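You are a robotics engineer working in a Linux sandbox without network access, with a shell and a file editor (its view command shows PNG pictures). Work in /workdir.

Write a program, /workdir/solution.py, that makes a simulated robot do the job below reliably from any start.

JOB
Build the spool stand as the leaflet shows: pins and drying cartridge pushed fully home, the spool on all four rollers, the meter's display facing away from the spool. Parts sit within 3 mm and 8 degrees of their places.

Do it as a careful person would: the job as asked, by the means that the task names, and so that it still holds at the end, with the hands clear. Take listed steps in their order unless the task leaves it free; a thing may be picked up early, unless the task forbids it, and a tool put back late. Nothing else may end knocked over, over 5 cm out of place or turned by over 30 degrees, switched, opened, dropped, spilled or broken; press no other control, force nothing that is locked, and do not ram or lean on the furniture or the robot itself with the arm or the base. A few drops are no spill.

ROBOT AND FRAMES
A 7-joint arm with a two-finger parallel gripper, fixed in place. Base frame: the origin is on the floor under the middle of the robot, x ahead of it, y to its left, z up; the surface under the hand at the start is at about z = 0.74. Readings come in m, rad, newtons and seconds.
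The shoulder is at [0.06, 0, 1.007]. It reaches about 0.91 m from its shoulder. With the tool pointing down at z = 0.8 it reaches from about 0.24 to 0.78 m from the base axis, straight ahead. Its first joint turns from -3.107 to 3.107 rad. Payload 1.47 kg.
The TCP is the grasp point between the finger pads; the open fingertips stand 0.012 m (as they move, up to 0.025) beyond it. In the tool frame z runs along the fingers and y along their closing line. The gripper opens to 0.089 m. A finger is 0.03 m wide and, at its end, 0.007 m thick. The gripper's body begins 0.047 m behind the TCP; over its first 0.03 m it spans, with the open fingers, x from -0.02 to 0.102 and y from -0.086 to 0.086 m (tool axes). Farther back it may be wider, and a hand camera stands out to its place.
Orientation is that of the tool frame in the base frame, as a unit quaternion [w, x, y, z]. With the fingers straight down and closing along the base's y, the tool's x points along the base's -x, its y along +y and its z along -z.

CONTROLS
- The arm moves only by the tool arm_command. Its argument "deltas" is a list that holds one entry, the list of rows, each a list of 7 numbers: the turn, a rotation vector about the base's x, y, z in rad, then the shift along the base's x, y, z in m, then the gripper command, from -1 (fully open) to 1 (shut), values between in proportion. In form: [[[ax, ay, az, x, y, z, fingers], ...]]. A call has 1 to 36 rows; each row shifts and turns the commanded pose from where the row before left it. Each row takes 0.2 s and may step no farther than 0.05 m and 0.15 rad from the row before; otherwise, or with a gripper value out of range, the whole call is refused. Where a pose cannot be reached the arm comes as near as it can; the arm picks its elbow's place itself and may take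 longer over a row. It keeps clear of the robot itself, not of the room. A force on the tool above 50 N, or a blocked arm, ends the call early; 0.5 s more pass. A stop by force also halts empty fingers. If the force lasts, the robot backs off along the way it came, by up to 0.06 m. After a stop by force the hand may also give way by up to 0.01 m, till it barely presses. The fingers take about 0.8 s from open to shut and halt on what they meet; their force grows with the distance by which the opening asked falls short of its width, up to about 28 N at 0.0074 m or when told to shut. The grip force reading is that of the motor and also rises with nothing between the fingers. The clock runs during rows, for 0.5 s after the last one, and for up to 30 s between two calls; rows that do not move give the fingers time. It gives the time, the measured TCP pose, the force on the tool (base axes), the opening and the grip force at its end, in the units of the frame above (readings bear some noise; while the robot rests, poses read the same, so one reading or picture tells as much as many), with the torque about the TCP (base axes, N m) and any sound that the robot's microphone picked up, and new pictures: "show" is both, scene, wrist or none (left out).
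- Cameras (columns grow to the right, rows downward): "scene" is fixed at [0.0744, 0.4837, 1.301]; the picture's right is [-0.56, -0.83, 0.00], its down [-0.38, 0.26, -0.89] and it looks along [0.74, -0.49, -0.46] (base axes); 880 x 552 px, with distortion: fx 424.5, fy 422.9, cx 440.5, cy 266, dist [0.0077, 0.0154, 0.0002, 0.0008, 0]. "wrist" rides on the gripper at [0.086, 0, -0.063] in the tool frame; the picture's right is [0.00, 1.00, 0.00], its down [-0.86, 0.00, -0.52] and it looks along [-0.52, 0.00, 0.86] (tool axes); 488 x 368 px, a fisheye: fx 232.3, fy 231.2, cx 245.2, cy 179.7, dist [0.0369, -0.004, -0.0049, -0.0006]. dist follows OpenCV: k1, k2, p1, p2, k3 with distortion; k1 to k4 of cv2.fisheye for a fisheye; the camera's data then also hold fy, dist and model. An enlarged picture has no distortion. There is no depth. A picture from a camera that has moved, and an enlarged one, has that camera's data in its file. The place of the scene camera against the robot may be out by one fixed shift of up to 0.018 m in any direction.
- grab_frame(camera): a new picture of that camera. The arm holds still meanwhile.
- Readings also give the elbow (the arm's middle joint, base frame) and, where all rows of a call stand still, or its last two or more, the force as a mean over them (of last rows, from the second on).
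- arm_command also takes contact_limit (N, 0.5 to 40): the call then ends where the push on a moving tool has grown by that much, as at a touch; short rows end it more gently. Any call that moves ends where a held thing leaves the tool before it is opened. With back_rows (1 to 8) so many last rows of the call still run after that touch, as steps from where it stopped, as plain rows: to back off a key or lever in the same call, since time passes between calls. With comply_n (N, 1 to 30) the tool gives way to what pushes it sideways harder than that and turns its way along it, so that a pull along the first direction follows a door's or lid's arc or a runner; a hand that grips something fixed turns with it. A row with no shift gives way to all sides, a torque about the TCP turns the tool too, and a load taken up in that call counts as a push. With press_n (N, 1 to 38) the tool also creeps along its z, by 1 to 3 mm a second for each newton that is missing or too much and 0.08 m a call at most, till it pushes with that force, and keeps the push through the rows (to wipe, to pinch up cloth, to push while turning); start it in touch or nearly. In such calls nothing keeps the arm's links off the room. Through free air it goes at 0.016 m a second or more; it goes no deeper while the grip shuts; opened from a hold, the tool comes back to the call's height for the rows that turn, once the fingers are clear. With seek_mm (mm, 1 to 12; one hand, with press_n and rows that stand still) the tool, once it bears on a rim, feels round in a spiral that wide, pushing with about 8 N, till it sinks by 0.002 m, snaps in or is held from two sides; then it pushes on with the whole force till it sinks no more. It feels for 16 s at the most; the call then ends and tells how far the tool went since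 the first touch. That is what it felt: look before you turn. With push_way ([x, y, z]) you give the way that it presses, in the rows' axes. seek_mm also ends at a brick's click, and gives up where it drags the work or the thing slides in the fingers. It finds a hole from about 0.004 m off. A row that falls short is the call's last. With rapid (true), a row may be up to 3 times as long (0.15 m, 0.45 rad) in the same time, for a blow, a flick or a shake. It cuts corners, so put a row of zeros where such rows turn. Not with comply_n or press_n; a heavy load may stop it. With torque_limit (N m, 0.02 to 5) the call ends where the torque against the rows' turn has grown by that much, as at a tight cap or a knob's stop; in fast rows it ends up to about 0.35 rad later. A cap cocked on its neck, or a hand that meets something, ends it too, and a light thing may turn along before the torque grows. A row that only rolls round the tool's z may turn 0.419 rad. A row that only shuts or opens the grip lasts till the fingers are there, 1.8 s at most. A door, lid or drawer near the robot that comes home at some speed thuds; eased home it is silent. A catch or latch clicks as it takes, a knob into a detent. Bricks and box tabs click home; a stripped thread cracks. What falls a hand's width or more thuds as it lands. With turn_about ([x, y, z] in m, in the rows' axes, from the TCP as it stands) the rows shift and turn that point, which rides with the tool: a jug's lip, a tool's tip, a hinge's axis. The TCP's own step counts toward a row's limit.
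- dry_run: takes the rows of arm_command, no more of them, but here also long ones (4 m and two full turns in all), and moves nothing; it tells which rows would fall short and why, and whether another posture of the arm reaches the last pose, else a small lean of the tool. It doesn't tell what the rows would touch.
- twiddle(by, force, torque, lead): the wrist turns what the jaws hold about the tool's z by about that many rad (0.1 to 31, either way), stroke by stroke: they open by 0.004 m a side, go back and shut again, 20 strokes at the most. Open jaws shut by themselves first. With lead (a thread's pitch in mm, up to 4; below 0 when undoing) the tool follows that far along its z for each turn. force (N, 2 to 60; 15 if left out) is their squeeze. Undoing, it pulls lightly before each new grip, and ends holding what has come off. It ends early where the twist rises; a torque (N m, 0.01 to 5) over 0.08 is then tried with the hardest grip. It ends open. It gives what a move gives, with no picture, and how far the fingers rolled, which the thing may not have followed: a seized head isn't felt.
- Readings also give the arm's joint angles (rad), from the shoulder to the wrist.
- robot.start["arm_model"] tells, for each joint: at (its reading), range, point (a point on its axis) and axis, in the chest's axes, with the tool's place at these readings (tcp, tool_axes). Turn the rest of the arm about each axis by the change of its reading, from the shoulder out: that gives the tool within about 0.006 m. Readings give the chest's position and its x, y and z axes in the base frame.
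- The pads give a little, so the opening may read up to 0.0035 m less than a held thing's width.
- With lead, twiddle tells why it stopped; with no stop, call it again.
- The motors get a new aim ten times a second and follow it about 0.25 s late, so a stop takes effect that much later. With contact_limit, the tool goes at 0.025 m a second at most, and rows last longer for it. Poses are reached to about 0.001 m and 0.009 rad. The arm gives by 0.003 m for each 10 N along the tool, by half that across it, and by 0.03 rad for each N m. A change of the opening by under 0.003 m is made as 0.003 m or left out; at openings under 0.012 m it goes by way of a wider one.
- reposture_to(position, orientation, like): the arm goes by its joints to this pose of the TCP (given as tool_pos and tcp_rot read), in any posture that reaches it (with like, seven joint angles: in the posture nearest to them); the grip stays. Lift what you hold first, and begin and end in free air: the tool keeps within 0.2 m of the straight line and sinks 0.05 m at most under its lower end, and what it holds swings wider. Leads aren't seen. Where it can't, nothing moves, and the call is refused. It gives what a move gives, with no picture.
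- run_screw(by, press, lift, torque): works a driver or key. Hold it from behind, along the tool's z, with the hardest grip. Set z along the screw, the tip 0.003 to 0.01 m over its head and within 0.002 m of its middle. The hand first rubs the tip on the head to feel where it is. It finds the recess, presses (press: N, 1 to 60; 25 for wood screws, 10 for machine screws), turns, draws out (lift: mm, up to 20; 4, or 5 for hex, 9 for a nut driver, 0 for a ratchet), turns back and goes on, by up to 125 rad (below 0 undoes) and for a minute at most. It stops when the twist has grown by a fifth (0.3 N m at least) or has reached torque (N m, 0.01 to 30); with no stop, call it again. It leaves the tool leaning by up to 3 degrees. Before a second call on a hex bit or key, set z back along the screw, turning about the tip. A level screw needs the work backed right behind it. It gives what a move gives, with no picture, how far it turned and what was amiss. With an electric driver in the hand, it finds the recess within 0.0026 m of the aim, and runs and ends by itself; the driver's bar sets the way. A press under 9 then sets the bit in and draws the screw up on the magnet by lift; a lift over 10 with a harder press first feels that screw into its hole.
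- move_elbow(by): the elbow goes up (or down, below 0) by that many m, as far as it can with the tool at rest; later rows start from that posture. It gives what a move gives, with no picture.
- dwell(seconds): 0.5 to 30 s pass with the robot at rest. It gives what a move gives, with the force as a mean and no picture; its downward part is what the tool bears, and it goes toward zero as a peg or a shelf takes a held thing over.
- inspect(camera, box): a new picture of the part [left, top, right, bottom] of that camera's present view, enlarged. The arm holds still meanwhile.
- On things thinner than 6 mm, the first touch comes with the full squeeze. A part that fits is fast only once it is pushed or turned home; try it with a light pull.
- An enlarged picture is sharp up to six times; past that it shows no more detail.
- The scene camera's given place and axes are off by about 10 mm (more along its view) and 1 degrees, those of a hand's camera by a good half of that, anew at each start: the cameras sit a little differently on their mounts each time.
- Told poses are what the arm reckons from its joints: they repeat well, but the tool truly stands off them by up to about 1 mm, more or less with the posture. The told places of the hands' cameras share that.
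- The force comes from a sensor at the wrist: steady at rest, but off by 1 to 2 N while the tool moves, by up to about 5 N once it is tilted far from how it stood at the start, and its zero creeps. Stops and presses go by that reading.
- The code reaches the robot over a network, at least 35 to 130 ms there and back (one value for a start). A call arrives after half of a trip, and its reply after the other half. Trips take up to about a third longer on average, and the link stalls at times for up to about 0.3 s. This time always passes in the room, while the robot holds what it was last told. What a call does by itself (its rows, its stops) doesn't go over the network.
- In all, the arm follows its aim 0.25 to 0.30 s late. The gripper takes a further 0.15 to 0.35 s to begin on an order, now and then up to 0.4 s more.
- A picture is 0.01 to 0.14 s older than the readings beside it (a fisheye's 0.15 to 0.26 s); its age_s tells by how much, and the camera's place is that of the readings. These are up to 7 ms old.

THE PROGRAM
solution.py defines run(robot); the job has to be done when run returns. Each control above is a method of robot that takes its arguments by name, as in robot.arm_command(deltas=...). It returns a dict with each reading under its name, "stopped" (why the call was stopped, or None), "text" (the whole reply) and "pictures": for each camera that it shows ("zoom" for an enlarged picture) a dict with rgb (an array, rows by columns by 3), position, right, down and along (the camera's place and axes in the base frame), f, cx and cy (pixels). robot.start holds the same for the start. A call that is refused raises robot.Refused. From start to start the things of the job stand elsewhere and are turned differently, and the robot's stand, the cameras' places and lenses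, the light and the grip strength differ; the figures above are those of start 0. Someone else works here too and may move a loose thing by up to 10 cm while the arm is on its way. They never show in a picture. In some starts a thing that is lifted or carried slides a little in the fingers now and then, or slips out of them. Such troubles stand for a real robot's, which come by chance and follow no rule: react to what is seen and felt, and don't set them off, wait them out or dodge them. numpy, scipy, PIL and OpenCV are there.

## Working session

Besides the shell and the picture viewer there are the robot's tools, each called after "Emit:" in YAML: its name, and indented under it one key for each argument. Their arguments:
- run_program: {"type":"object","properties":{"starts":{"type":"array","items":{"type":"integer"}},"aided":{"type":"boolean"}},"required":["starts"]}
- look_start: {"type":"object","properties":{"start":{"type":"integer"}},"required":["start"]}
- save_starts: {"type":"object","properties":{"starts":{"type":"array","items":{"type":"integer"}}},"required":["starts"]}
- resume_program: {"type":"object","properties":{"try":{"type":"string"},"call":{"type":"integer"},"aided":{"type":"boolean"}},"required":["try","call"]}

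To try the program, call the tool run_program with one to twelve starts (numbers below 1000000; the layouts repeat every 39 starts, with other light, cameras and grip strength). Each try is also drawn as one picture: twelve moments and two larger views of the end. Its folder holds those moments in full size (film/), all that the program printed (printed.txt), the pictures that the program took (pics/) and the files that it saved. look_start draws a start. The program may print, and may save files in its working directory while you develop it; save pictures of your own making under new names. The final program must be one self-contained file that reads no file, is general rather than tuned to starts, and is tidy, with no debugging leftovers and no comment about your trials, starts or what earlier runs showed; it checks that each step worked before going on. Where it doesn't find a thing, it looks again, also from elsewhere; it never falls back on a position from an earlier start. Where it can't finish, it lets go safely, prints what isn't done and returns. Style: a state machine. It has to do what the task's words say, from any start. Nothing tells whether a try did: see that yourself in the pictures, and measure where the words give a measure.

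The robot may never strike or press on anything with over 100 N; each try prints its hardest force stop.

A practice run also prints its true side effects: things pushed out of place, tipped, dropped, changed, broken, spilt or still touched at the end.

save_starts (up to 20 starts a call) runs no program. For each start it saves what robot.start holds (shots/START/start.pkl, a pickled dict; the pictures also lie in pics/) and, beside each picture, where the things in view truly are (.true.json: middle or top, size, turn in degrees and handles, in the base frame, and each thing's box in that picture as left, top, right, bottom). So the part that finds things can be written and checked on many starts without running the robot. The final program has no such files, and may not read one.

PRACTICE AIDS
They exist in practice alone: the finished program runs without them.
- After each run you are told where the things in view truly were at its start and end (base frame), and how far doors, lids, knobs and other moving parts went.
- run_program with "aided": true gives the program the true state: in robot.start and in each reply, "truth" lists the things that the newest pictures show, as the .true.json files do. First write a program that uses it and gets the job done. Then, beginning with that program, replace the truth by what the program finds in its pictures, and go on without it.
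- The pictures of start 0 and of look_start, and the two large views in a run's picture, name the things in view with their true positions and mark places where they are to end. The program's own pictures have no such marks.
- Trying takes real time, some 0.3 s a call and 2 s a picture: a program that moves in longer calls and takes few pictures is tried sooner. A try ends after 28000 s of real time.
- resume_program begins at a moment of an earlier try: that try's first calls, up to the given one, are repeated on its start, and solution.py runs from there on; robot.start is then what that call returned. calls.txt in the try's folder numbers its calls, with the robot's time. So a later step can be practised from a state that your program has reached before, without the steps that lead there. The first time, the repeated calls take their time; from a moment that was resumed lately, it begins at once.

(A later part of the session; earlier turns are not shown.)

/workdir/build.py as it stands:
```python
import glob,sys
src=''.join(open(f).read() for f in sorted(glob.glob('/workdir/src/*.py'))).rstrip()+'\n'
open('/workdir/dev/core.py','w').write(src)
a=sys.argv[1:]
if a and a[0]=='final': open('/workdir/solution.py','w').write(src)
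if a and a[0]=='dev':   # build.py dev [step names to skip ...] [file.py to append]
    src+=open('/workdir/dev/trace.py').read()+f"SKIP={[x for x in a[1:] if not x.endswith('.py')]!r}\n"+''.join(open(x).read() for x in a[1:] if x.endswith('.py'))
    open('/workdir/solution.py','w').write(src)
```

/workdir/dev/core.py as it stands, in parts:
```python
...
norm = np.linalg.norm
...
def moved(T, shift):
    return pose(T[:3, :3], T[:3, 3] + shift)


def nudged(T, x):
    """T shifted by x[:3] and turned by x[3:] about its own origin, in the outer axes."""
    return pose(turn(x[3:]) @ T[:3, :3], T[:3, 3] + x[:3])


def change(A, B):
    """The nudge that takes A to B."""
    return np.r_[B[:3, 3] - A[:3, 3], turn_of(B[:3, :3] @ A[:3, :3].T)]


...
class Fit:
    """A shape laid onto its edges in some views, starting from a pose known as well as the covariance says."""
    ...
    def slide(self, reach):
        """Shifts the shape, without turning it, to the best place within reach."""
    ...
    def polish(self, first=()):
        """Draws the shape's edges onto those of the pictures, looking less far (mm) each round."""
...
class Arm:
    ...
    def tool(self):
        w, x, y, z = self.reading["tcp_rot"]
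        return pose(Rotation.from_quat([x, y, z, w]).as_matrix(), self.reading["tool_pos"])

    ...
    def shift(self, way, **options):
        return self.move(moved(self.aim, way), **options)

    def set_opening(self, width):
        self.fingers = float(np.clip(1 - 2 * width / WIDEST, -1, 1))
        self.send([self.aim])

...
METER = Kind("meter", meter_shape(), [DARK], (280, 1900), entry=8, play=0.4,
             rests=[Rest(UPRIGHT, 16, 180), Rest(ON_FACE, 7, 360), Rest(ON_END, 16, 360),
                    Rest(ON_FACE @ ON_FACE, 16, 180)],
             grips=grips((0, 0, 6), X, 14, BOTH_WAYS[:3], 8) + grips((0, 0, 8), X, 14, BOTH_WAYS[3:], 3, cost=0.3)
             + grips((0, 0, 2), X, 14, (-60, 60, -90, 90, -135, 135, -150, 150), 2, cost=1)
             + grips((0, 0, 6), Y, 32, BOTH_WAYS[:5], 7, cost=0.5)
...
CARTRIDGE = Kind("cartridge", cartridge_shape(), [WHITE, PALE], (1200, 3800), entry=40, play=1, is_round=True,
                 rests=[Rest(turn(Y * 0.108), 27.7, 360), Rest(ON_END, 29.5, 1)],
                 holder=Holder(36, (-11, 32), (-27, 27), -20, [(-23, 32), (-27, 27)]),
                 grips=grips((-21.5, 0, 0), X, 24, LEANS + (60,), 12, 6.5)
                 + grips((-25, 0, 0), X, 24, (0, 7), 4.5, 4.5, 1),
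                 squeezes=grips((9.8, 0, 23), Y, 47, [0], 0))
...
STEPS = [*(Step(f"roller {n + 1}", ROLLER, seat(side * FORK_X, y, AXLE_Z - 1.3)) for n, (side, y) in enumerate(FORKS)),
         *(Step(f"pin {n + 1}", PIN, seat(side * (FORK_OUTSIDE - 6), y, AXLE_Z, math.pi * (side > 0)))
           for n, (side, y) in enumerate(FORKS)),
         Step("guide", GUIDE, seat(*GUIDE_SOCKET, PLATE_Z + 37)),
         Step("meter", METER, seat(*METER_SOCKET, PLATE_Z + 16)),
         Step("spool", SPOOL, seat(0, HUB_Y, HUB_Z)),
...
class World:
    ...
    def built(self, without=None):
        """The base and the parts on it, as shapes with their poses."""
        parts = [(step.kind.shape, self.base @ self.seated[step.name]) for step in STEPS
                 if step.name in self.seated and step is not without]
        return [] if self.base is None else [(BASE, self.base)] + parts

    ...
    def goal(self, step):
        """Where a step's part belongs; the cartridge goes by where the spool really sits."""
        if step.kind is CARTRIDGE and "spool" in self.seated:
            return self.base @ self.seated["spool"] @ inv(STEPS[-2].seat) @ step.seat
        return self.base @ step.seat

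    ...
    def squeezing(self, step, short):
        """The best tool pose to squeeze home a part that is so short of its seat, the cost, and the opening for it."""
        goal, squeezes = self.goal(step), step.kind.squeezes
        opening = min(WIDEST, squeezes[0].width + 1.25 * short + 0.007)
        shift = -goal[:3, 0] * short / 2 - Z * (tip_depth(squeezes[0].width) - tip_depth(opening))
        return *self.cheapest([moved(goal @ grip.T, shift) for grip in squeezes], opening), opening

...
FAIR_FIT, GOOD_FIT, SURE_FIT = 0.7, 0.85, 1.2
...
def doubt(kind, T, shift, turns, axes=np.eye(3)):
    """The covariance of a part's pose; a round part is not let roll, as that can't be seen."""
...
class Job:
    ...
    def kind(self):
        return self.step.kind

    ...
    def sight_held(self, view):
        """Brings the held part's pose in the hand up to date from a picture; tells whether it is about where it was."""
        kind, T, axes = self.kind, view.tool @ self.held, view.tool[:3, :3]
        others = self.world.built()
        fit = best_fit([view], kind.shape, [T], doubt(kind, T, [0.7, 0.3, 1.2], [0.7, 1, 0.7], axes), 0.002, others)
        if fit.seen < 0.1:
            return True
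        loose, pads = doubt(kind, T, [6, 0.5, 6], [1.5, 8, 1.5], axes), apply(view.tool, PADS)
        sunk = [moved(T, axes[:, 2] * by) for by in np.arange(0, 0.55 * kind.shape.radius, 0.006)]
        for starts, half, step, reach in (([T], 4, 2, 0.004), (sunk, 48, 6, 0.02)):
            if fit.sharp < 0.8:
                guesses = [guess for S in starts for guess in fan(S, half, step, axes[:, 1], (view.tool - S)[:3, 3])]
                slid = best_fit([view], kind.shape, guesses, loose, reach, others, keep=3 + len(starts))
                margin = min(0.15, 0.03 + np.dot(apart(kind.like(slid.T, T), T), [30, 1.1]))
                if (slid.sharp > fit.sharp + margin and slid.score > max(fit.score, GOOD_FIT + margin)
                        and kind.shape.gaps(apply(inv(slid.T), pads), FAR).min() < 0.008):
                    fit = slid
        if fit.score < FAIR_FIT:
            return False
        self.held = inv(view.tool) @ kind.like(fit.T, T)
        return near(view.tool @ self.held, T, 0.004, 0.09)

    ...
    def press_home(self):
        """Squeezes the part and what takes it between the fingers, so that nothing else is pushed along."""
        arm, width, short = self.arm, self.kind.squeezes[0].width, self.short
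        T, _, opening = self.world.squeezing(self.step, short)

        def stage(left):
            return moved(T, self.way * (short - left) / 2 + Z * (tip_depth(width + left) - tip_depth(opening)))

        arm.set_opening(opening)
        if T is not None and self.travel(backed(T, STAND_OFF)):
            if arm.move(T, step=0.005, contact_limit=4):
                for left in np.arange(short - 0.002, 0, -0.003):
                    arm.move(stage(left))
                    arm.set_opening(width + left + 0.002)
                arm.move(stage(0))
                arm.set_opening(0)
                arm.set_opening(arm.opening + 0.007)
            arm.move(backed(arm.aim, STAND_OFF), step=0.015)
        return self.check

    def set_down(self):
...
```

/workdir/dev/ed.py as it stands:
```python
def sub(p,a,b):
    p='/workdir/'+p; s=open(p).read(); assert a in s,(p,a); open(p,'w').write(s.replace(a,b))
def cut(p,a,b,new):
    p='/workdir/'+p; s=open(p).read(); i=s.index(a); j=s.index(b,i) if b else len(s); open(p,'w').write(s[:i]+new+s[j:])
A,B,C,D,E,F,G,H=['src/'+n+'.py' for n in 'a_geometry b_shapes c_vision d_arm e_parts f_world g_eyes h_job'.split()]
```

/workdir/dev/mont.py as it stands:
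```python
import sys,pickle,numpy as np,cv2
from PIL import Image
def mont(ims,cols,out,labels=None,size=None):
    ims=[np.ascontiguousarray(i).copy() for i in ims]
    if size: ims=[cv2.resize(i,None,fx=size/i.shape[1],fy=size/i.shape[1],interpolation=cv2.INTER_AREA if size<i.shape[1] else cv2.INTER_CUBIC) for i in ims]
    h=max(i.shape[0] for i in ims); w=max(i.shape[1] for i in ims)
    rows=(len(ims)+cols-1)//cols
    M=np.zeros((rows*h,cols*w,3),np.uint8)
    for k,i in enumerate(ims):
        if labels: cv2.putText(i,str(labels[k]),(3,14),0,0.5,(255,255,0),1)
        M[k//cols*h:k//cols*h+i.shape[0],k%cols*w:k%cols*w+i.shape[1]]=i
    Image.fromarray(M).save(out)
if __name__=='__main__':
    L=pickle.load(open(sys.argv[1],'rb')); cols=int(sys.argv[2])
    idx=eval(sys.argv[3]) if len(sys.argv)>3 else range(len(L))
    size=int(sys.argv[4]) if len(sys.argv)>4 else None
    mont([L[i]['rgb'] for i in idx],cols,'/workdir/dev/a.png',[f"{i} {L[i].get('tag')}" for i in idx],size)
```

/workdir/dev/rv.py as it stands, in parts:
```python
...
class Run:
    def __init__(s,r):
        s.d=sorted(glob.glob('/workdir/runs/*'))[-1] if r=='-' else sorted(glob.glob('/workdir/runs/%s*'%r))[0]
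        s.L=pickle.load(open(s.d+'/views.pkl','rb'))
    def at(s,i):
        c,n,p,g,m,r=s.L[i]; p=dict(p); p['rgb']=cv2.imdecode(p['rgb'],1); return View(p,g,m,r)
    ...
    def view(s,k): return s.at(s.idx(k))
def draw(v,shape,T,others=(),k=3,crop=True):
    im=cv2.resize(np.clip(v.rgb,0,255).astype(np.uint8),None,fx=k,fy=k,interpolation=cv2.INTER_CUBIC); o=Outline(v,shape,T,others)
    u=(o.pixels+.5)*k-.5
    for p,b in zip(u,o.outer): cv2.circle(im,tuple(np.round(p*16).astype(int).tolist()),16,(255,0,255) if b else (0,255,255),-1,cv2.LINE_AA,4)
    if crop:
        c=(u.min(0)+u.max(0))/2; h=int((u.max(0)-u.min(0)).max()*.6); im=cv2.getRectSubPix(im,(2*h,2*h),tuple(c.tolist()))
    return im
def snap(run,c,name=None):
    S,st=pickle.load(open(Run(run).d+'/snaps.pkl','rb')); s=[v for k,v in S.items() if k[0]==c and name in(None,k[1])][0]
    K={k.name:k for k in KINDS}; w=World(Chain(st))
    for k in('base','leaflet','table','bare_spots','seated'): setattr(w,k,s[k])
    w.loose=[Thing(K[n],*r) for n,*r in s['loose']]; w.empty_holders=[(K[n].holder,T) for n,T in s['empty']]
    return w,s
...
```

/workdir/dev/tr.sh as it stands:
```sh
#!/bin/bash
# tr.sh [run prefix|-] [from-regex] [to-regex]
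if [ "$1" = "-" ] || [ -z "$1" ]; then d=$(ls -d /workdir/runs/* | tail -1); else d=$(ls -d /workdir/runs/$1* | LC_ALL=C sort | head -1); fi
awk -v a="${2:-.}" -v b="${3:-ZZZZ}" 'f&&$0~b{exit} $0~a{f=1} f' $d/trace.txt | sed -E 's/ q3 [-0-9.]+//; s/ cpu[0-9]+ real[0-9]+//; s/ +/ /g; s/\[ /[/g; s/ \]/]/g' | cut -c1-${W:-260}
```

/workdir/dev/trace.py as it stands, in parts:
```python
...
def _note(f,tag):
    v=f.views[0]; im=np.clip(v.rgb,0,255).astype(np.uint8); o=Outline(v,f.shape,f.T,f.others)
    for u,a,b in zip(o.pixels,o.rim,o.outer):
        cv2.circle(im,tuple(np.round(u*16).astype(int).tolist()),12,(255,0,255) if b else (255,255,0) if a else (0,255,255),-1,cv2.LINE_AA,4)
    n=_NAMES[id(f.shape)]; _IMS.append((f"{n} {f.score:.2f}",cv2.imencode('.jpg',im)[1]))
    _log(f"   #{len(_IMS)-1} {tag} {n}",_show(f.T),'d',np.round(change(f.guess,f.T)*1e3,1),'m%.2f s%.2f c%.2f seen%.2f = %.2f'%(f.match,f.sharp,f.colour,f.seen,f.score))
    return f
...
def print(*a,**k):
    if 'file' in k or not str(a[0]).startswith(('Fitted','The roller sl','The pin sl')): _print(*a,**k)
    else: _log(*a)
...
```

View /workdir/dev/a.png

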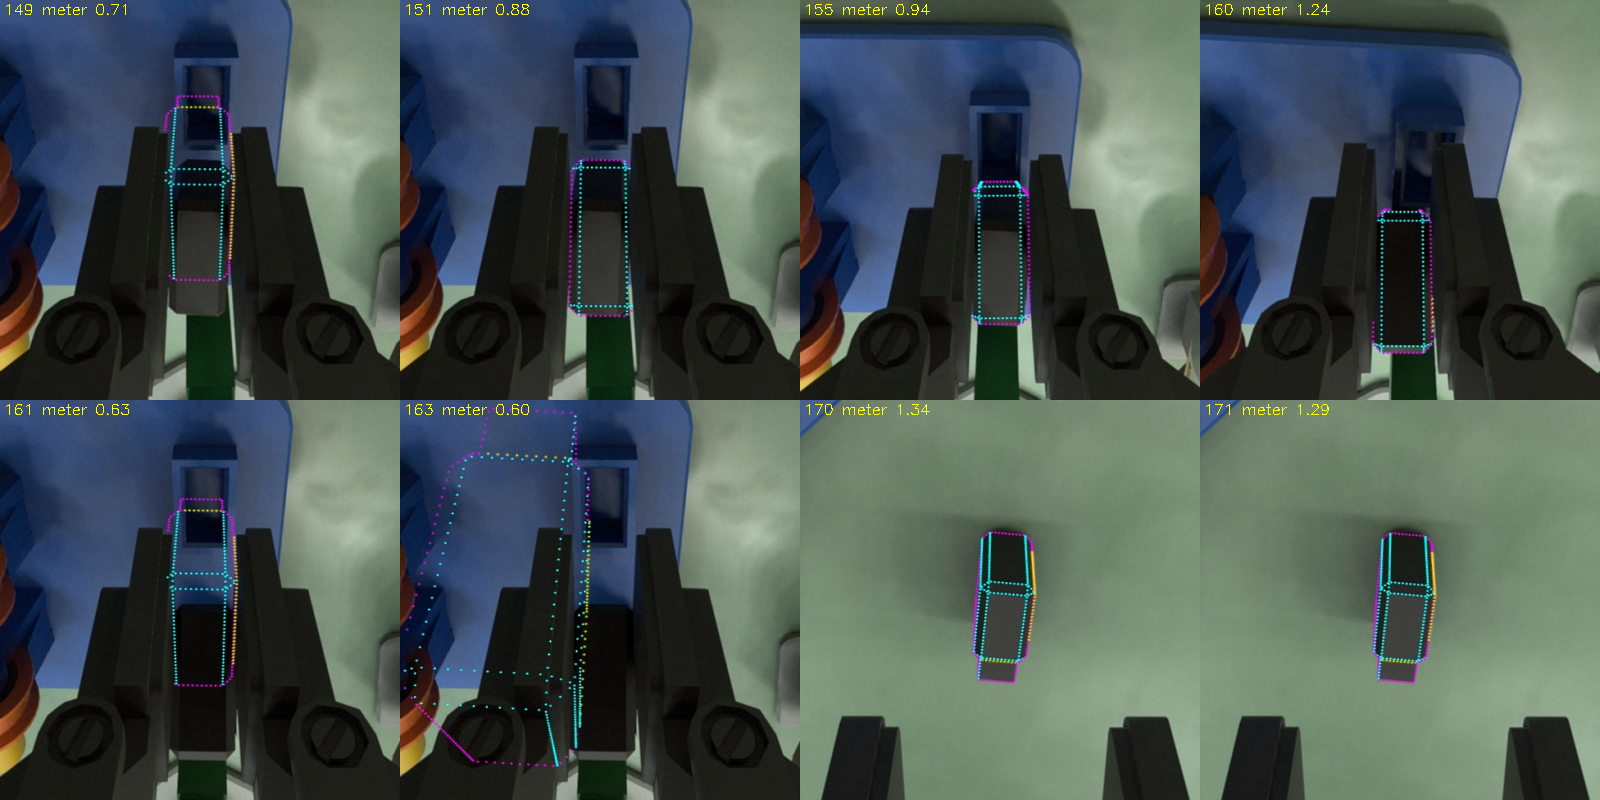

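```bash
cd /workdir/dev && cat > t80.py <<'EOF'
from rv import *
run='048_start414'; R=Run(run); w,s=snap(run,298,'align'); held=s['held']; kind=METER; ims=[]
for k in (149,153,161):
    v=R.view(k); T=v.tool@held; axes=v.tool[:3,:3]; loose=doubt(kind,T,[6,.5,6],[1.5,8,1.5],axes)
    res=[]
    for dx in np.arange(-.024,.025,.004):
      for dz in (-.008,-.004,0,.004,.008):
        for a in (-10,0,10,20,30,45):
            G=nudged(T,np.r_[axes[:,0]*dx+axes[:,2]*dz,axes[:,1]*np.radians(a)])
            f=Fit([v],kind.shape,G,loose,w.built()).slide(.003); res.append(f)
    res.sort(key=lambda f:-f.match); top=[f.polish() for f in res[:30]]; top.sort(key=lambda f:-f.score)
    for f in top[:6]:
        d=change(T,f.T); print(k,(axes.T@d[:3]*1e3).round(1),np.degrees(axes.T@d[3:]).round(1),'m%.2f s%.2f c%.2f'%(f.match,f.sharp,f.colour))
    ims.append(draw(v,kind.shape,top[0].T,w.built()))
cv2.imwrite('a.png',np.hstack([cv2.resize(i,(520,520)) for i in ims])[...,::-1])
EOF
python3 t80.py
```

```text
149 [-24.   -0.1   6.8] [-1.4 53.5  0.3] m0.69 s0.66 c0.98
149 [-20.8   0.    0.5] [-0.8 32.3  0.1] m0.67 s0.70 c0.90
149 [-20.8  -0.1   6.4] [-0.9 -6.9  0.5] m0.78 s0.78 c0.68
149 [-20.9  -0.1   6.5] [-0.9 -6.9  0.5] m0.73 s0.79 c0.67
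149 [-21.9  -0.1   3.5] [-1.  42.7 -0. ] m0.65 s0.64 c0.93
149 [-20.5   0.    0.3] [-0.8 32.4  0.1] m0.68 s0.65 c0.90
153 [-19.9  -0.2   5.9] [ -0.8 -13.7   0.8] m0.68 s0.79 c0.75
153 [-19.3  -0.2   5.5] [-0.8 -6.2  0.8] m0.80 s0.79 c0.72
153 [-23.3  -0.    8.1] [-0.8 -8.3  1. ] m0.68 s0.72 c0.80
153 [-21.1  -0.1   6.6] [-0.9 -2.1  0.6] m0.74 s0.76 c0.72
153 [-21.2  -0.1   6.6] [-0.9 -1.6  0.7] m0.64 s0.77 c0.70
153 [-24.7  -0.2   7.1] [-0.9 52.2  0.1] m0.67 s0.65 c0.93
161 [-25.5  -0.2  -3.4] [-0.3 43.9 -0.3] m0.81 s0.85 c0.85
161 [-25.5  -0.2  -3.3] [-0.3 44.2 -0.3] m0.65 s0.85 c0.85
161 [-26.5  -0.2  -4.5] [-0.5 36.5 -0.1] m0.72 s0.84 c0.84
161 [-26.5  -0.2  -4.6] [-0.4 35.9 -0.1] m0.62 s0.83 c0.84
161 [-20.8  -0.1  -3.4] [-0.6 48.2 -0.1] m0.57 s0.77 c0.75
161 [-22.5  -0.2  -2.5] [-0.3 47.8 -0. ] m0.63 s0.74 c0.80
```

View /workdir/dev/a.png

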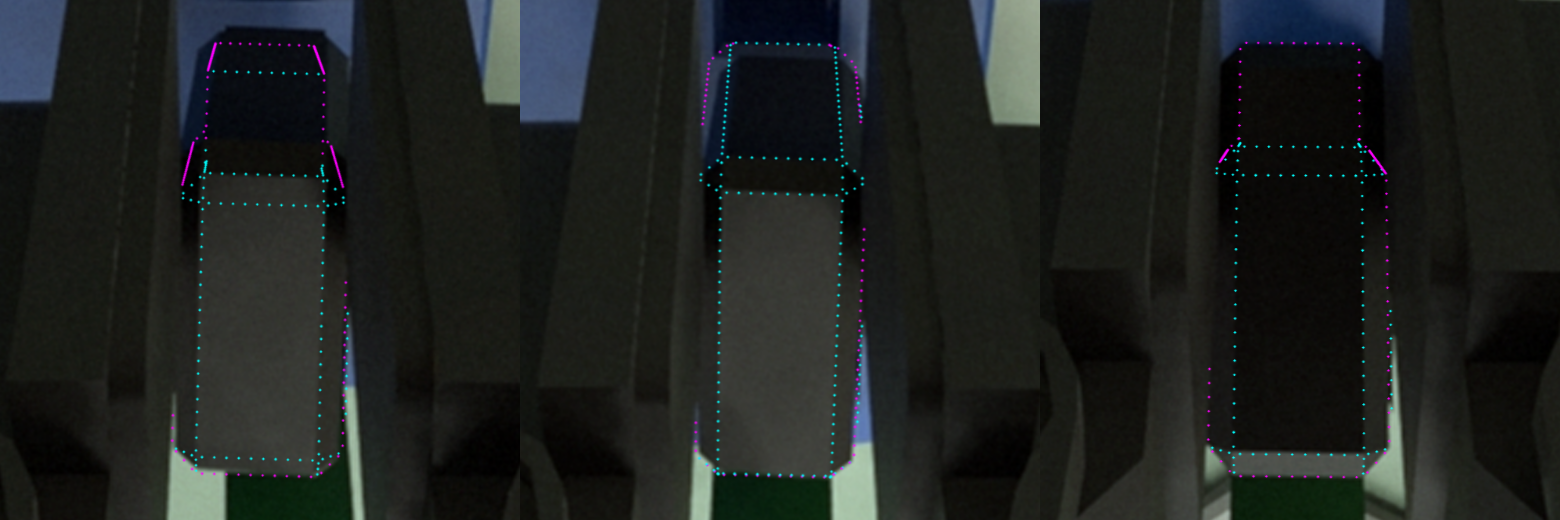

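```bash
cd /workdir && cat > dev/e1.py <<'EOF'
from ed import *
sub(H,'''        sunk = [moved(T, axes[:, 2] * by) for by in np.arange(0, 0.55 * kind.shape.radius, 0.006)]
        for starts, half, step, reach in (([T], 4, 2, 0.004), (sunk, 48, 6, 0.02)):
''','''        shifts = [X * 0.016, X * -0.016, *(Z * by for by in np.arange(0, 0.55 * kind.shape.radius, 0.006))]
        for starts, half, step, reach in (([T], 4, 2, 0.004), ([moved(T, axes @ by) for by in shifts], 48, 6, 0.02)):
''')
sub(H,'''                arm.set_opening(0)
                arm.set_opening(arm.opening + 0.007)
''','''                arm.set_opening(0)
                if self.kind is CARTRIDGE:
                    arm.shift(self.way * ((world.base @ step.seat - world.goal(step))[:3, 3] @ self.way))
                arm.set_opening(arm.opening + 0.007)
''')
sub(H,'''        """Squeezes the part and what takes it between the fingers, so that nothing else is pushed along."""
        arm, width, short = self.arm, self.kind.squeezes[0].width, self.short
        T, _, opening = self.world.squeezing(self.step, short)
''','''        """Squeezes the part and what takes it between the fingers, so that nothing else is pushed along.

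        The spool, once held so, is also set back to the middle of its rollers' grooves.
        """
        arm, world, step, width, short = self.arm, self.world, self.step, self.kind.squeezes[0].width, self.short
        T, _, opening = world.squeezing(step, short)
''')
EOF
PYTHONPATH=dev python3 dev/e1.py && python3 build.py && cat > dev/t81.py <<'EOF'
"""replay every sight_held picture of align with the present code; list those where the result differs from the run's"""
from rv import *
import os,re,time
class J(Job):
    def __init__(s,w,step,held): s.world,s.step,s.held=w,step,held
for d in sorted(g for a in sys.argv[1:] for g in glob.glob('/workdir/runs/%s*'%a)):
    name=os.path.basename(d); R=Run(name); S,st=pickle.load(open(d+'/snaps.pkl','rb')); keys=list(S); t=time.time(); n=0
    for i,k in enumerate(keys):
        if k[1]=='align':
            ids=[j for j,e in enumerate(R.L) if k[0]<e[0]<=keys[i+1][0]]
            step=next(s for s in STEPS if s.name==S[k]['step']); w,_=snap(name,k[0],'align'); j=J(w,step,S[k]['held'].copy())
            v=R.at(ids[0]); ok=j.sight_held(v); dd=change(S[k]['held'],j.held); n+=1
            if not ok or norm(dd[:3])>.002: print(name,k,step.name,ok,(dd[:3]*1e3).round(1),np.degrees(dd[3:]).round(1),'run went to',keys[i+1][1],keys[i+2][1])
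    print(name,n,'%.0fs'%(time.time()-t))
EOF
cd dev && (python3 t81.py 048 > o1.txt & python3 t81.py 047 > o2.txt; wait; cat o1.txt o2.txt)
```

```text
048_start144 14 14s
048_start401 12 6s
048_start404 12 1s
048_start405 12 10s
048_start408 13 7s
048_start410 12 1s
048_start411 12 6s
048_start412 13 11s
048_start413 12 7s
048_start414 (312, 'align') meter False [0. 0. 0.] [0. 0. 0.] run went to carry align
048_start414 (314, 'align') meter False [0. 0. 0.] [0. 0. 0.] run went to carry align
048_start414 (316, 'align') meter False [0. 0. 0.] [0. 0. 0.] run went to carry set_down
048_start414 (475, 'align') cartridge True [-0.2  0.   2.1] [-0.  4. -0.] run went to slide_in release
048_start414 16 12s
048_start415 12 6s
048_start416 12 7s
047_start144 (346, 'align') meter False [2.8 0.1 4. ] [0.2 4.2 0.1] run went to carry align
047_start144 13 5s
047_start146 13 1s
047_start400 12 1s
047_start401 (81, 'align') roller 2 True [-2.   0.  -1.3] [0.  0.1 0.1] run went to lower_in release
047_start401 16 8s
047_start402 (301, 'align') meter True [ 0.8 -0.   3. ] [ 0.1 -0.8 -0.1] run went to lower_in release
047_start402 12 5s
047_start403 12 5s
047_start404 8 1s
047_start405 (100, 'align') roller 2 False [-0.   0.  -4.5] [ 0.1 33.2  0.3] run went to carry align
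047_start405 (294, 'align') guide False [22.5  0.4 15.5] [-0.7  1.4  0.3] run went to carry set_down
047_start405 11 6s
047_start406 12 2s
047_start407 (134, 'align') roller 4 True [-0.2  0.  -2. ] [-0.   0.7  0.1] run went to lower_in release
047_start407 12 1s
047_start408 13 10s
047_start409 (87, 'align') roller 1 False [ 0.2  0.  -3.4] [ -0.2 -51.    0.3] run went to carry align
047_start409 14 3s
```

```bash
cd /workdir/dev && cat > t82.py <<'EOF'
from rv import *
import core
class J(Job):
    def __init__(s,w,step,held): s.world,s.step,s.held=w,step,held
bf=core.best_fit
def best(*a,**k):
    f=bf(*a,**k); d=change(T0,f.T); print('   ',(ax.T@d[:3]*1e3).round(1),np.degrees(ax.T@d[3:]).round(1),'m%.2f s%.2f c%.2f'%(f.match,f.sharp,f.colour)); return f
core.best_fit=best
run='048_start414'; R=Run(run); w,s=snap(run,298,'align')
for k in (149,153,158,161,164):
    v=R.view(k); T0=v.tool@s['held']; ax=v.tool[:3,:3]; print(k,J(w,STEPS[9],s['held'].copy()).sight_held(v))
EOF
python3 t82.py; cd ..; grep -h "sight_held" runs/04[278]*/trace.txt runs/036*/trace.txt | sed -E 's/.*sight_held ([a-z]+).* m(-?[0-9.]+) s([0-9.]+) c([0-9.]+) seen([0-9.]+) = ([0-9.]+)/\6 \1 m\2 s\3 c\4/' | sort -n | awk '$1<1.0' | tr '\n' ';'
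```

```text
    [ 0.2 -0.5  0.8] [-0.7 -0.1 -0.2] m0.15 s0.45 c0.52
    [-5.1 -0.6  0.9] [-1.  -2.4 -0.2] m0.25 s0.61 c0.64
    [-16.2   0.4  -1.2] [  0.8 -50.9   0.5] m0.88 s0.51 c0.71
149 True
    [-0.1 -0.5  0.2] [-0.6  0.  -0.2] m0.20 s0.40 c0.50
    [ 0.1 -0.3  6.4] [-0.5  6.4 -0.8] m0.32 s0.56 c0.42
    [-14.1  -0.   -1.1] [  0.1 -46.1  -0.4] m0.97 s0.63 c0.50
153 False
    [-0.2  0.2 -0.6] [0.2 0.  0.1] m0.13 s0.51 c0.72
    [ 1.3  1.6 -3. ] [1.6 0.7 0.8] m0.26 s0.51 c0.64
    [-23.6  -0.1  -4.6] [ -0.4 -47.7   0.1] m0.83 s0.82 c0.73
158 False
    [-0.1  0.1 -0.2] [ 0.1 -0.1  0. ] m0.11 s0.50 c0.49
    [-6.8 -0.5  1.9] [-1. -2. -1.] m0.22 s0.53 c0.51
    [-25.9  -0.1  -3.3] [ -0.5 -46.8   0.4] m1.00 s0.94 c0.79
161 False
    [0.1 0.1 0.1] [ 0.2 -0.1 -0.1] m0.12 s0.53 c0.48
    [-5.6 -0.6  1.1] [-1.1 -1.5 -0.6] m0.22 s0.60 c0.49
    [-26.1  -0.1  -3.3] [ -0.4 -47.2   0.3] m1.00 s0.95 c0.80
164 False
0.00 meter m0.00 s0.00 c0.00;0.00 meter m0.00 s0.00 c0.00;0.26 spool m0.17 s0.11 c0.31;0.28 spool m0.27 s0.17 c0.20;0.28 spool m0.28 s0.17 c0.23;0.30 spool m0.24 s0.17 c0.25;0.32 spool m0.23 s0.19 c0.26;0.33 spool m0.15 s0.14 c0.37;0.33 spool m0.17 s0.15 c0.36;0.34 spool m0.15 s0.15 c0.37;0.34 spool m0.27 s0.23 c0.22;0.36 spool m0.16 s0.17 c0.37;0.37 roller m0.12 s0.32 c0.09;0.37 spool m0.29 s0.22 c0.29;0.39 roller m0.08 s0.38 c0.04;0.39 spool m0.14 s0.24 c0.30;0.40 roller m0.12 s0.33 c0.12;0.48 roller m0.24 s0.40 c0.16;0.50 spool m0.50 s0.28 c0.44;0.50 spool m0.50 s0.29 c0.42;0.51 cartridge m0.61 s0.34 c0.35;0.51 spool m0.50 s0.30 c0.43;0.53 spool m0.43 s0.34 c0.37;0.53 spool m0.50 s0.31 c0.43;0.54 roller m0.23 s0.39 c0.29;0.57 roller m0.26 s0.42 c0.30;0.60 guide m0.88 s0.37 c0.45;0.60 meter m0.84 s0.47 c0.27;0.61 cartridge m0.65 s0.47 c0.28;0.62 meter m0.89 s0.50 c0.23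;0.63 meter m0.20 s0.39 c0.49;0.63 meter m0.22 s0.44 c0.40;0.64 guide m0.35 s0.33 c0.64;0.65 cartridge m0.65 s0.43 c0.44;0.65 meter m0.90 s0.54 c0.22;0.66 meter m0.21 s0.47 c0.40;0.67 meter m0.22 s0.47 c0.40;0.68 cartridge m0.58 s0.43 c0.50;0.68 cartridge m0.73 s0.40 c0.55;0.69 cartridge m0.63 s0.56 c0.25;0.71 meter m0.15 s0.45 c0.52;0.73 cartridge m0.57 s0.62 c0.23;0.73 meter m0.20 s0.45 c0.56;0.73 meter m0.30 s0.48 c0.50;0.74 cartridge m0.54 s0.63 c0.23;0.74 meter m0.22 s0.50 c0.48;0.74 roller m0.29 s0.67 c0.16;0.75 cartridge m0.60 s0.64 c0.23;0.75 meter m0.10 s0.57 c0.35;0.76 meter m0.31 s0.55 c0.42;0.77 cartridge m0.61 s0.65 c0.25;0.77 guide m0.55 s0.46 c0.62;0.77 guide m0.95 s0.64 c0.25;0.78 cartridge m0.61 s0.66 c0.25;0.78 cartridge m0.61 s0.68 c0.20;0.78 cartridge m0.78 s0.46 c0.63;0.78 meter m0.30 s0.56 c0.44;0.79 meter m0.30 s0.57 c0.44;0.79 roller m0.46 s0.35 c0.89;0.80 cartridge m0.62 s0.69 c0.21;0.80 cartridge m0.65 s0.66 c0.30;0.80 cartridge m0.67 s0.64 c0.33;0.80 cartridge m0.88 s0.60 c0.41;0.80 guide m0.78 s0.76 c0.09;0.81 cartridge m0.52 s0.59 c0.43;0.81 cartridge m0.71 s0.69 c0.25;0.81 cartridge m0.72 s0.61 c0.40;0.81 cartridge m0.72 s0.61 c0.40;0.81 guide m0.80 s0.76 c0.11;0.82 cartridge m0.35 s0.52 c0.59;0.82 cartridge m0.77 s0.63 c0.39;0.83 cartridge m0.61 s0.64 c0.39;0.83 cartridge m0.82 s0.72 c0.22;0.84 cartridge m0.55 s0.62 c0.44;0.84 cartridge m0.55 s0.63 c0.42;0.84 cartridge m0.67 s0.72 c0.25;0.84 cartridge m0.68 s0.65 c0.38;0.84 cartridge m0.68 s0.72 c0.24;0.85 cartridge m0.64 s0.72 c0.25;0.85 cartridge m0.71 s0.74 c0.22;0.85 cartridge m0.76 s0.72 c0.26;0.85 cartridge m0.85 s0.67 c0.35;0.85 guide m0.87 s0.78 c0.14;0.86 cartridge m0.64 s0.64 c0.44;0.86 cartridge m0.74 s0.62 c0.48;0.86 guide m0.53 s0.70 c0.33;0.86 guide m0.96 s0.84 c0.05;0.86 roller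 m0.65 s0.37 c0.97;0.87 cartridge m0.59 s0.58 c0.56;0.87 cartridge m0.72 s0.67 c0.41;0.87 cartridge m0.92 s0.70 c0.34;0.87 guide m0.92 s0.65 c0.43;0.87 meter m1.04 s0.52 c0.71;0.88 cartridge m0.47 s0.58 c0.61;0.88 cartridge m0.56 s0.68 c0.39;0.88 cartridge m0.81 s0.76 c0.24;0.88 cartridge m0.86 s0.71 c0.34;0.88 guide m0.40 s0.69 c0.38;0.88 guide m0.82 s0.87 c0.02;0.88 guide m0.95 s0.81 c0.14;0.88 meter m0.88 s0.53 c0.71;0.89 cartridge m0.65 s0.76 c0.24;0.89 cartridge m0.67 s0.66 c0.45;0.89 cartridge m0.69 s0.70 c0.37;0.89 cartridge m0.73 s0.73 c0.31;0.89 cartridge m0.78 s0.66 c0.44;0.89 cartridge m0.82 s0.66 c0.44;0.89 cartridge m0.83 s0.65 c0.47;0.89 cartridge m0.90 s0.69 c0.40;0.89 cartridge m0.92 s0.68 c0.42;0.89 guide m0.56 s0.63 c0.52;0.89 guide m0.58 s0.83 c0.12;0.89 guide m0.61 s0.66 c0.47;0.89 meter m0.24 s0.55 c0.69;0.89 meter m0.45 s0.58 c0.61;0.90 cartridge m0.65 s0.67 c0.45;0.90 cartridge m0.65 s0.67 c0.47;0.90 cartridge m0.70 s0.70 c0.40;0.90 cartridge m0.70 s0.77 c0.25;0.90 cartridge m0.80 s0.70 c0.38;0.91 cartridge m0.48 s0.66 c0.50;0.91 cartridge m0.67 s0.74 c0.35;0.91 cartridge m0.70 s0.71 c0.39;0.91 cartridge m0.81 s0.72 c0.40;0.91 cartridge m0.83 s0.81 c0.20;0.91 cartridge m0.96 s0.71 c0.40;0.91 guide m0.48 s0.71 c0.42;0.91 guide m1.33 s0.54 c0.73;0.91 meter m0.25 s0.59 c0.64;0.92 cartridge m0.36 s0.72 c0.39;0.92 cartridge m0.51 s0.72 c0.41;0.92 cartridge m0.54 s0.68 c0.48;0.92 cartridge m0.64 s0.62 c0.60;0.92 cartridge m0.67 s0.72 c0.40;0.92 cartridge m0.72 s0.70 c0.44;0.92 cartridge m0.73 s0.72 c0.39;0.92 cartridge m0.74 s0.64 c0.55;0.92 cartridge m0.76 s0.70 c0.44;0.92 cartridge m0.78 s0.66 c0.51;0.92 cartridge m0.79 s0.76 c0.33;0.92 cartridge m0.80 s0.71 c0.40;0.92 cartridge m0.86 s0.81 c0.21;0.92 cartridge m0.86 s0.82 c0.21;0.92 cartridge m0.93 s0.63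 c0.57;0.92 guide m0.50 s0.73 c0.37;0.92 guide m0.82 s0.89 c0.06;0.92 guide m0.88 s0.76 c0.33;0.92 meter m0.50 s0.59 c0.67;0.92 roller m0.59 s0.43 c0.97;0.93 cartridge m0.61 s0.72 c0.44;0.93 cartridge m0.61 s0.73 c0.40;0.93 cartridge m0.62 s0.75 c0.37;0.93 cartridge m0.64 s0.76 c0.35;0.93 cartridge m0.65 s0.76 c0.33;0.93 cartridge m0.67 s0.77 c0.31;0.93 cartridge m0.67 s0.78 c0.31;0.93 cartridge m0.69 s0.68 c0.51;0.93 cartridge m0.70 s0.73 c0.39;0.93 cartridge m0.73 s0.71 c0.44;0.93 cartridge m0.74 s0.77 c0.32;0.93 cartridge m0.81 s0.63 c0.59;0.93 cartridge m0.83 s0.78 c0.28;0.93 cartridge m0.89 s0.68 c0.50;0.93 cartridge m0.92 s0.75 c0.36;0.93 cartridge m1.00 s0.74 c0.38;0.93 cartridge m1.01 s0.73 c0.41;0.93 guide m0.71 s0.64 c0.57;0.93 guide m0.94 s0.88 c0.10;0.93 guide m1.26 s0.56 c0.74;0.94 cartridge m0.61 s0.75 c0.39;0.94 cartridge m0.62 s0.73 c0.42;0.94 cartridge m0.70 s0.71 c0.45;0.94 cartridge m0.71 s0.74 c0.41;0.94 cartridge m0.71 s0.83 c0.21;0.94 cartridge m0.76 s0.85 c0.19;0.94 cartridge m0.83 s0.69 c0.52;0.94 cartridge m0.84 s0.76 c0.35;0.94 cartridge m1.02 s0.74 c0.41;0.94 guide m0.70 s0.84 c0.20;0.94 guide m0.90 s0.87 c0.14;0.94 meter m0.90 s0.62 c0.64;0.94 meter m1.12 s0.48 c0.91;0.94 pin m0.83 s0.67 c0.52;0.95 cartridge m0.45 s0.75 c0.40;0.95 cartridge m0.60 s0.77 c0.36;0.95 cartridge m0.60 s0.79 c0.33;0.95 cartridge m0.63 s0.66 c0.59;0.95 cartridge m0.67 s0.76 c0.37;0.95 cartridge m0.68 s0.71 c0.47;0.95 cartridge m0.70 s0.77 c0.37;0.95 cartridge m0.72 s0.69 c0.52;0.95 cartridge m0.77 s0.71 c0.49;0.95 cartridge m0.77 s0.89 c0.13;0.95 cartridge m0.78 s0.74 c0.42;0.95 cartridge m0.79 s0.88 c0.13;0.95 cartridge m0.80 s0.74 c0.41;0.95 cartridge m0.84 s0.85 c0.21;0.95 cartridge m0.85 s0.85 c0.20;0.95 cartridge m0.87 s0.73 c0.45;0.95 guide m0.65 s0.87 c0.16;0.95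 guide m0.88 s0.82 c0.25;0.95 guide m1.17 s0.58 c0.75;0.95 roller m0.85 s0.51 c0.88;0.96 cartridge m0.62 s0.69 c0.54;0.96 cartridge m0.64 s0.68 c0.55;0.96 cartridge m0.65 s0.70 c0.52;0.96 cartridge m0.65 s0.74 c0.45;0.96 cartridge m0.65 s0.85 c0.23;0.96 cartridge m0.66 s0.77 c0.38;0.96 cartridge m0.75 s0.84 c0.24;0.96 cartridge m0.80 s0.75 c0.42;0.96 cartridge m0.82 s0.75 c0.42;0.96 cartridge m0.84 s0.79 c0.35;0.96 cartridge m0.88 s0.84 c0.23;0.96 cartridge m0.91 s0.84 c0.24;0.96 cartridge m0.97 s0.82 c0.29;0.96 cartridge m0.98 s0.70 c0.52;0.96 cartridge m0.99 s0.80 c0.33;0.96 cartridge m1.00 s0.75 c0.42;0.96 guide m0.72 s0.68 c0.56;0.96 guide m0.81 s0.95 c0.03;0.96 guide m0.87 s0.88 c0.17;0.96 guide m0.90 s0.88 c0.15;0.96 guide m1.14 s0.64 c0.64;0.96 guide m1.30 s0.64 c0.64;0.96 meter m0.39 s0.58 c0.75;0.96 pin m0.74 s0.74 c0.44;0.96 pin m0.90 s0.69 c0.55;0.96 roller m0.37 s0.75 c0.41;0.97 cartridge m0.63 s0.87 c0.21;0.97 cartridge m0.64 s0.70 c0.54;0.97 cartridge m0.67 s0.77 c0.41;0.97 cartridge m0.70 s0.69 c0.56;0.97 cartridge m0.70 s0.77 c0.40;0.97 cartridge m0.73 s0.80 c0.35;0.97 cartridge m0.74 s0.77 c0.41;0.97 cartridge m0.74 s0.80 c0.32;0.97 cartridge m0.75 s0.67 c0.59;0.97 cartridge m0.76 s0.69 c0.55;0.97 cartridge m0.76 s0.70 c0.54;0.97 cartridge m0.77 s0.75 c0.44;0.97 cartridge m0.78 s0.83 c0.28;0.97 cartridge m0.79 s0.87 c0.19;0.97 cartridge m0.86 s0.77 c0.40;0.97 cartridge m0.87 s0.85 c0.25;0.97 cartridge m0.96 s0.82 c0.31;0.97 guide m0.79 s0.95 c0.04;0.97 guide m0.89 s0.77 c0.40;0.97 guide m1.12 s0.67 c0.62;0.97 meter m1.04 s0.55 c0.85;0.97 pin m0.30 s0.89 c0.16;0.97 pin m0.71 s0.81 c0.33;0.98 cartridge m0.55 s0.84 c0.28;0.98 cartridge m0.60 s0.79 c0.38;0.98 cartridge m0.63 s0.67 c0.62;0.98 cartridge m0.67 s0.75 c0.46;0.98 cartridge m0.68 s0.84 c0.28;0.98 cartridge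 m0.68 s0.85 c0.26;0.98 cartridge m0.70 s0.71 c0.55;0.98 cartridge m0.70 s0.81 c0.34;0.98 cartridge m0.71 s0.77 c0.43;0.98 cartridge m0.72 s0.79 c0.40;0.98 cartridge m0.72 s0.82 c0.31;0.98 cartridge m0.74 s0.85 c0.27;0.98 cartridge m0.76 s0.78 c0.40;0.98 cartridge m0.77 s0.76 c0.45;0.98 cartridge m0.81 s0.78 c0.39;0.98 cartridge m0.81 s0.79 c0.38;0.98 cartridge m0.87 s0.84 c0.30;0.98 cartridge m0.93 s0.77 c0.42;0.98 cartridge m0.96 s0.81 c0.34;0.98 cartridge m0.97 s0.77 c0.42;0.98 cartridge m0.97 s0.78 c0.39;0.98 cartridge m0.98 s0.77 c0.41;0.98 guide m0.73 s0.88 c0.20;0.98 guide m0.75 s0.89 c0.18;0.98 guide m0.75 s0.90 c0.15;0.98 guide m0.83 s0.97 c0.02;0.98 guide m0.86 s0.93 c0.10;0.98 guide m0.90 s0.81 c0.34;0.98 guide m0.93 s0.89 c0.18;0.98 guide m1.00 s0.73 c0.50;0.98 pin m0.43 s0.87 c0.23;0.98 pin m0.56 s0.84 c0.28;0.99 cartridge m0.40 s0.76 c0.45;0.99 cartridge m0.60 s0.78 c0.42;0.99 cartridge m0.68 s0.78 c0.43;0.99 cartridge m0.70 s0.80 c0.39;0.99 cartridge m0.71 s0.86 c0.27;0.99 cartridge m0.72 s0.79 c0.40;0.99 cartridge m0.78 s0.78 c0.43;0.99 cartridge m0.78 s0.86 c0.25;0.99 cartridge m0.80 s0.74 c0.50;0.99 cartridge m0.82 s0.74 c0.50;0.99 cartridge m0.84 s0.78 c0.41;0.99 cartridge m0.87 s0.82 c0.36;0.99 cartridge m0.89 s0.78 c0.43;0.99 cartridge m0.89 s0.80 c0.38;0.99 cartridge m0.92 s0.86 c0.26;0.99 cartridge m1.02 s0.78 c0.41;0.99 cartridge m1.08 s0.79 c0.41;0.99 guide m0.70 s0.87 c0.23;0.99 guide m0.77 s0.96 c0.07;0.99 guide m0.78 s0.89 c0.20;0.99 guide m0.82 s0.80 c0.40;0.99 guide m1.19 s0.65 c0.69;0.99 pin m0.32 s0.90 c0.19;0.99 pin m0.72 s0.91 c0.16;0.99 roller m0.90 s0.82 c0.33;
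```

```bash
cd /workdir && cat > dev/e1.py <<'EOF'
from ed import *
sub(H,'''        if fit.score < FAIR_FIT:
            return False
''','''        if fit.score < FAIR_FIT or fit.match + fit.sharp < 0.8:
            return False
''')
EOF
PYTHONPATH=dev python3 dev/e1.py && python3 build.py && (cd dev; python3 t81.py 048_start414 042 | grep -v 's$'); W=170 dev/tr.sh 048_start144 "== review" "== park" | cut -c1-150 | head -48
```

```text
042_start144 (210, 'align') roller 3 False [-4.  0.  7.] [ 0.   0.1 -0.2] run went to carry align
042_start144 (269, 'align') pin 1 False [-0.3 -0.   4.1] [-0.  10.8 -0. ] run went to carry align
042_start144 (678, 'align') pin 3 True [-2.8  0.   1.8] [-0.   2.  -0.2] run went to survey give_up
042_start321 (297, 'align') meter False [22.2 -0.1 10.9] [ 0.1 12.  -0.1] run went to carry set_down
042_start321 (322, 'align') meter True [ 0.5 -0.1  2. ] [ 0.  -0.3 -0.2] run went to lower_in release
042_start324 (294, 'align') guide False [ 3.5 -0.   7.2] [-0.5  5.   0. ] run went to carry align
042_start324 (362, 'align') cartridge True [ 0.2 -0.   2.1] [0.  4.5 0.2] run went to slide_in release
048_start414 (298, 'align') meter False [0. 0. 0.] [0. 0. 0.] run went to lower_in carry
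048_start414 (312, 'align') meter False [0. 0. 0.] [0. 0. 0.] run went to carry align
048_start414 (314, 'align') meter False [0. 0. 0.] [0. 0. 0.] run went to carry align
048_start414 (316, 'align') meter False [0. 0. 0.] [0. 0. 0.] run went to carry set_down
048_start414 (475, 'align') cartridge True [-0.2  0.   2.1] [-0.  4. -0.] run went to slide_in release
== review None c391
 c392 t814 11 [461.3 519.3 992.7] e [0.6 -0.2 -0.4] 4 F [-0.5, 0.1, -0.3] w52.7/0 q7 0.1 
 #285 sight_base base [417.4 466. 740.] [-0. 0. -107.8] d [2.4 -1.9 0. 0.1 0.1 16.6] m0.63 s0.53 c0.88 seen0.34 = 0.97
 #286 sight_base base [418.5 468. 740.] [0. 0. -105.8] d [3.6 0.1 -0. 0. -0. -18.7] m0.65 s0.59 c0.74 seen0.35 = 0.96
 #287 sight_fitted pin [411.3 497.3 783.5] [0. -0. -105.9] d [-0.2 -0.7 -0. -0.7 0.2 -1.9] m1.32 s0.80 c0.62 seen0.69 = 1.12
 #288 sight_fitted pin [396.7 446.1 783.5] [-0. -0. 74.2] d [0. 0. 0. 0. 0. 0.] m0.00 s0.00 c0.00 seen0.00 = 0.00
 #289 sight_fitted pin [488. 474.5 783.5] [0. 0. -105.9] d [-0.5 -1.7 0. 0.4 -0.1 -1.8] m1.50 s0.91 c0.77 seen0.69 = 1.30
 #290 sight_fitted pin [473.7 424.3 783.5] [-0. -0. 74.2] d [0. 0. 0. 0. 0. 0.] m0.00 s0.00 c0.00 seen0.00 = 0.00
 #291 sight_fitted guide [352.7 517.8 787.8] [-0.1 -0. -105.9] d [0. -0. -0.7 0.5 2.1 -0.4] m1.26 s0.84 c0.65 seen0.85 = 1.16
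 #292 sight_fitted meter [336.8 462.1 767.8] [0. -0. -105.8] d [-0. 0. 0.3 -0.1 -0.3 0.5] m0.62 s0.50 c0.99 seen0.29 = 0.99
 #293 sight_fitted spool [442. 460.5 853.5] [0. 0.1 -106.6] d [-0.6 -0.7 -1.2 1.9 -0.5 -12.8] m1.26 s0.73 c0.87 seen0.94 = 1.17
 #294 sight_fitted cartridge [442.7 450.1 853.5] [-0. 0.3 74.7] d [0. 0. 0. 0. 0. 0.] m0.00 s0.00 c0.00 seen0.00 = 0.00
 c394 t819 10 [396.8 534.2 992.6] e [0.5 -0. -0.5] 3 F [-0.3, 0.3, -0.2] w52.7/0 q7 -0.8 
 #295 sight_base base [417.6 466.8 740.] [-0. -0. -107.] d [-0.9 -1.2 0. -0. 0.1 15.2] m0.98 s0.57 c0.87 seen0.43 = 1.00
 #296 sight_base base [417.6 466.8 740.] [-0. -0. -106.9] d [-0.9 -1.2 0. -0. 0. 16.1] m0.96 s0.55 c0.88 seen0.43 = 0.99
 #297 sight_fitted pin [395.4 445.3 783.5] [0. 0. 73.] d [-0. -0. 0. 0. -0. 0.] m0.08 s0.43 c0.00 seen0.07 = 0.43
 #298 sight_fitted pin [471.9 422. 783.5] [0. 0. 73.] d [0. 0. 0. 0. 0. 0.] m0.00 s0.00 c0.00 seen0.00 = 0.00
 #299 sight_fitted cartridge [430.6 411.7 851.] [0. -5.5 73.5] d [0.1 0.2 -0. -0.1 0. -0.1] m0.06 s0.07 c0.45 seen0.04 = 0.29
 c396 t827 27 [410.8 368.1 992.5] e [0.2 -0.3 -0.6] 3 F [-0.3, 1.1, -0.3] w52.7/0 q7 2.0 
 c397 t828 2 [411.1 368.3 978.9] e [0.5 -0.1 -0.4] 3 F [-0.3, 0.9, -0.1] w52.7/0 q7 2.0 
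 #300 sight_base base [418.3 466.9 740.] [0. 0. -106.5] d [0.7 0.1 -0. 0. -0.1 7.4] m1.11 s0.71 c1.00 seen0.38 = 1.20
 #301 sight_fitted pin [396.2 445. 783.5] [-0. 0. 73.4] d [-0.1 -0.3 0. -0.3 0.1 -0.4] m1.74 s0.95 c0.97 seen0.70 = 1.44
 #302 sight_fitted pin [472.8 422.2 783.5] [-0. 0. 73.5] d [-0.1 -0.3 -0. -0. 0. 0.3] m1.76 s0.95 c1.00 seen0.70 = 1.44
 #303 sight_fitted cartridge [442.3 448.9 854.1] [-0. -2.5 73.9] d [0.4 1.4 0.1 -1.7 0.5 -0.7] m1.14 s0.29 c0.59 seen0.78 = 0.58
 c399 t837 34 [349.7 488.5 993.3] e [0.6 0.5 0.2] 6 F [-0.6, 0.2, -0.1] w52.7/0 q7 -1.8 
 #304 sight_base base [417.7 467. 740.1] [0. -0. -106.5] d [-0.7 0.1 0.1 -0. 0. 1.] m1.31 s0.67 c0.88 seen0.52 = 1.11
 #305 sight_base base [417.7 466.9 740.1] [-0. -0. -106.6] d [-0.6 0. 0.1 -0. 0. 33.9] m0.74 s0.67 c0.88 seen0.52 = 1.11
 #306 sight_fitted cartridge [441.4 448.1 853.6] [0. 0.3 73.9] d [-0.2 -0.6 0. -0.3 0.1 0.5] m0.36 s0.42 c0.25 seen0.17 = 0.55
 c402 t848 37 [402.6 400. 992.8] e [0.2 -0.1 -0.3] 6 F [-0.4, 0.5, -0.4] w52.7/0 q7 2.6 
 #307 sight_base base [417.6 466.7 740.] [0. 0. -106.5] d [-0.1 -0.2 -0. -0. -0. 2.] m1.18 s0.70 c1.00 seen0.39 = 1.20
 #308 sight_base base [417.6 466.7 740.] [0. 0. -106.5] d [-0.1 -0.2 -0. 0. -0. 2.] m1.18 s0.72 c1.00 seen0.39 = 1.21
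 #309 sight_fitted cartridge [441.6 449.1 853.5] [-0. 0.2 74.] d [0.1 0.5 0. 0.6 -0.2 -0.4] m1.28 s0.32 c0.49 seen0.74 = 0.57
 c405 t859 43 [318. 411.4 993.5] e [0.4 -0.2 0.4] 4 F [-0.2, 1.0, -0.1] w52.7/0 q7 -2.4 
 c406 t861 2 [317.9 412. 970.9] e [0.3 0.4 -0.5] 4 F [-0.2, 0.9, -0.2] w52.7/0 q7 -2.4 
 #310 sight_base base [417.9 467.4 740.] [-0. 0. -106.5] d [0.3 0.7 -0. 0.1 0.1 -0.6] m1.36 s0.61 c0.92 seen0.55 = 1.07
 #311 sight_base base [417.9 467.4 740.] [-0. 0. -106.5] d [0.3 0.7 -0. 0.1 0.1 -0.5] m1.36 s0.60 c0.92 seen0.55 = 1.06
 #312 sight_fitted cartridge [442. 450.2 853.5] [0. 0.2 73.9] d [0.2 1. -0. 0.3 -0.1 -1.4] m1.31 s0.33 c0.63 seen0.67 = 0.64
== choose None c407
== check cartridge c407
 #313 sight_base base [417.9 467.4 740.] [-0. 0. -106.5] d [0.1 -0. -0. 0.1 0.1 0.2] m0.37 s0.68 c0.87 seen0.15 = 1.11
 #314 sight_base base [417.9 467.4 740.] [-0. 0. -106.5] d [0. -0. -0. 0.1 0.1 0.5] m0.37 s0.69 c0.86 seen0.15 = 1.12
 #315 sight_fitted spool [442.8 461.5 853.7] [-0. 0.1 -106.5] d [0.9 1.2 -0.9 1.1 -0.3 0.3] m1.24 s0.79 c0.81 seen0.74 = 1.19
 #316 sight_fitted cartridge [439.1 449.9 853.1] [0. 0.9 73.3] d [1.3 5. 0.3 -16.7 4.9 -4.6] m0.89 s0.95 c0.73 seen0.72 = 1.31
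Fitted: cartridge, 0.9 mm and 1.0 degrees off.
== choose cartridge c408
== review None c408
 c409 t870 24 [464. 518.8 992.7] e [0.1 -0. -0.3] 6 F [-0.2, 0.4, -0.2] w52.7/0 q7 -0.0 
 #317 sight_base base [418.4 467.1 740.] [-0. -0. -106.4] d [0.5 -0.3 0. 0. 0.1 1.6] m0.91 s0.55 c0.76 seen0.35 = 0.94
```

```bash
cd /workdir && python3 build.py dev && awk 'length>120' src/*.py
```

```text
(no output)
```

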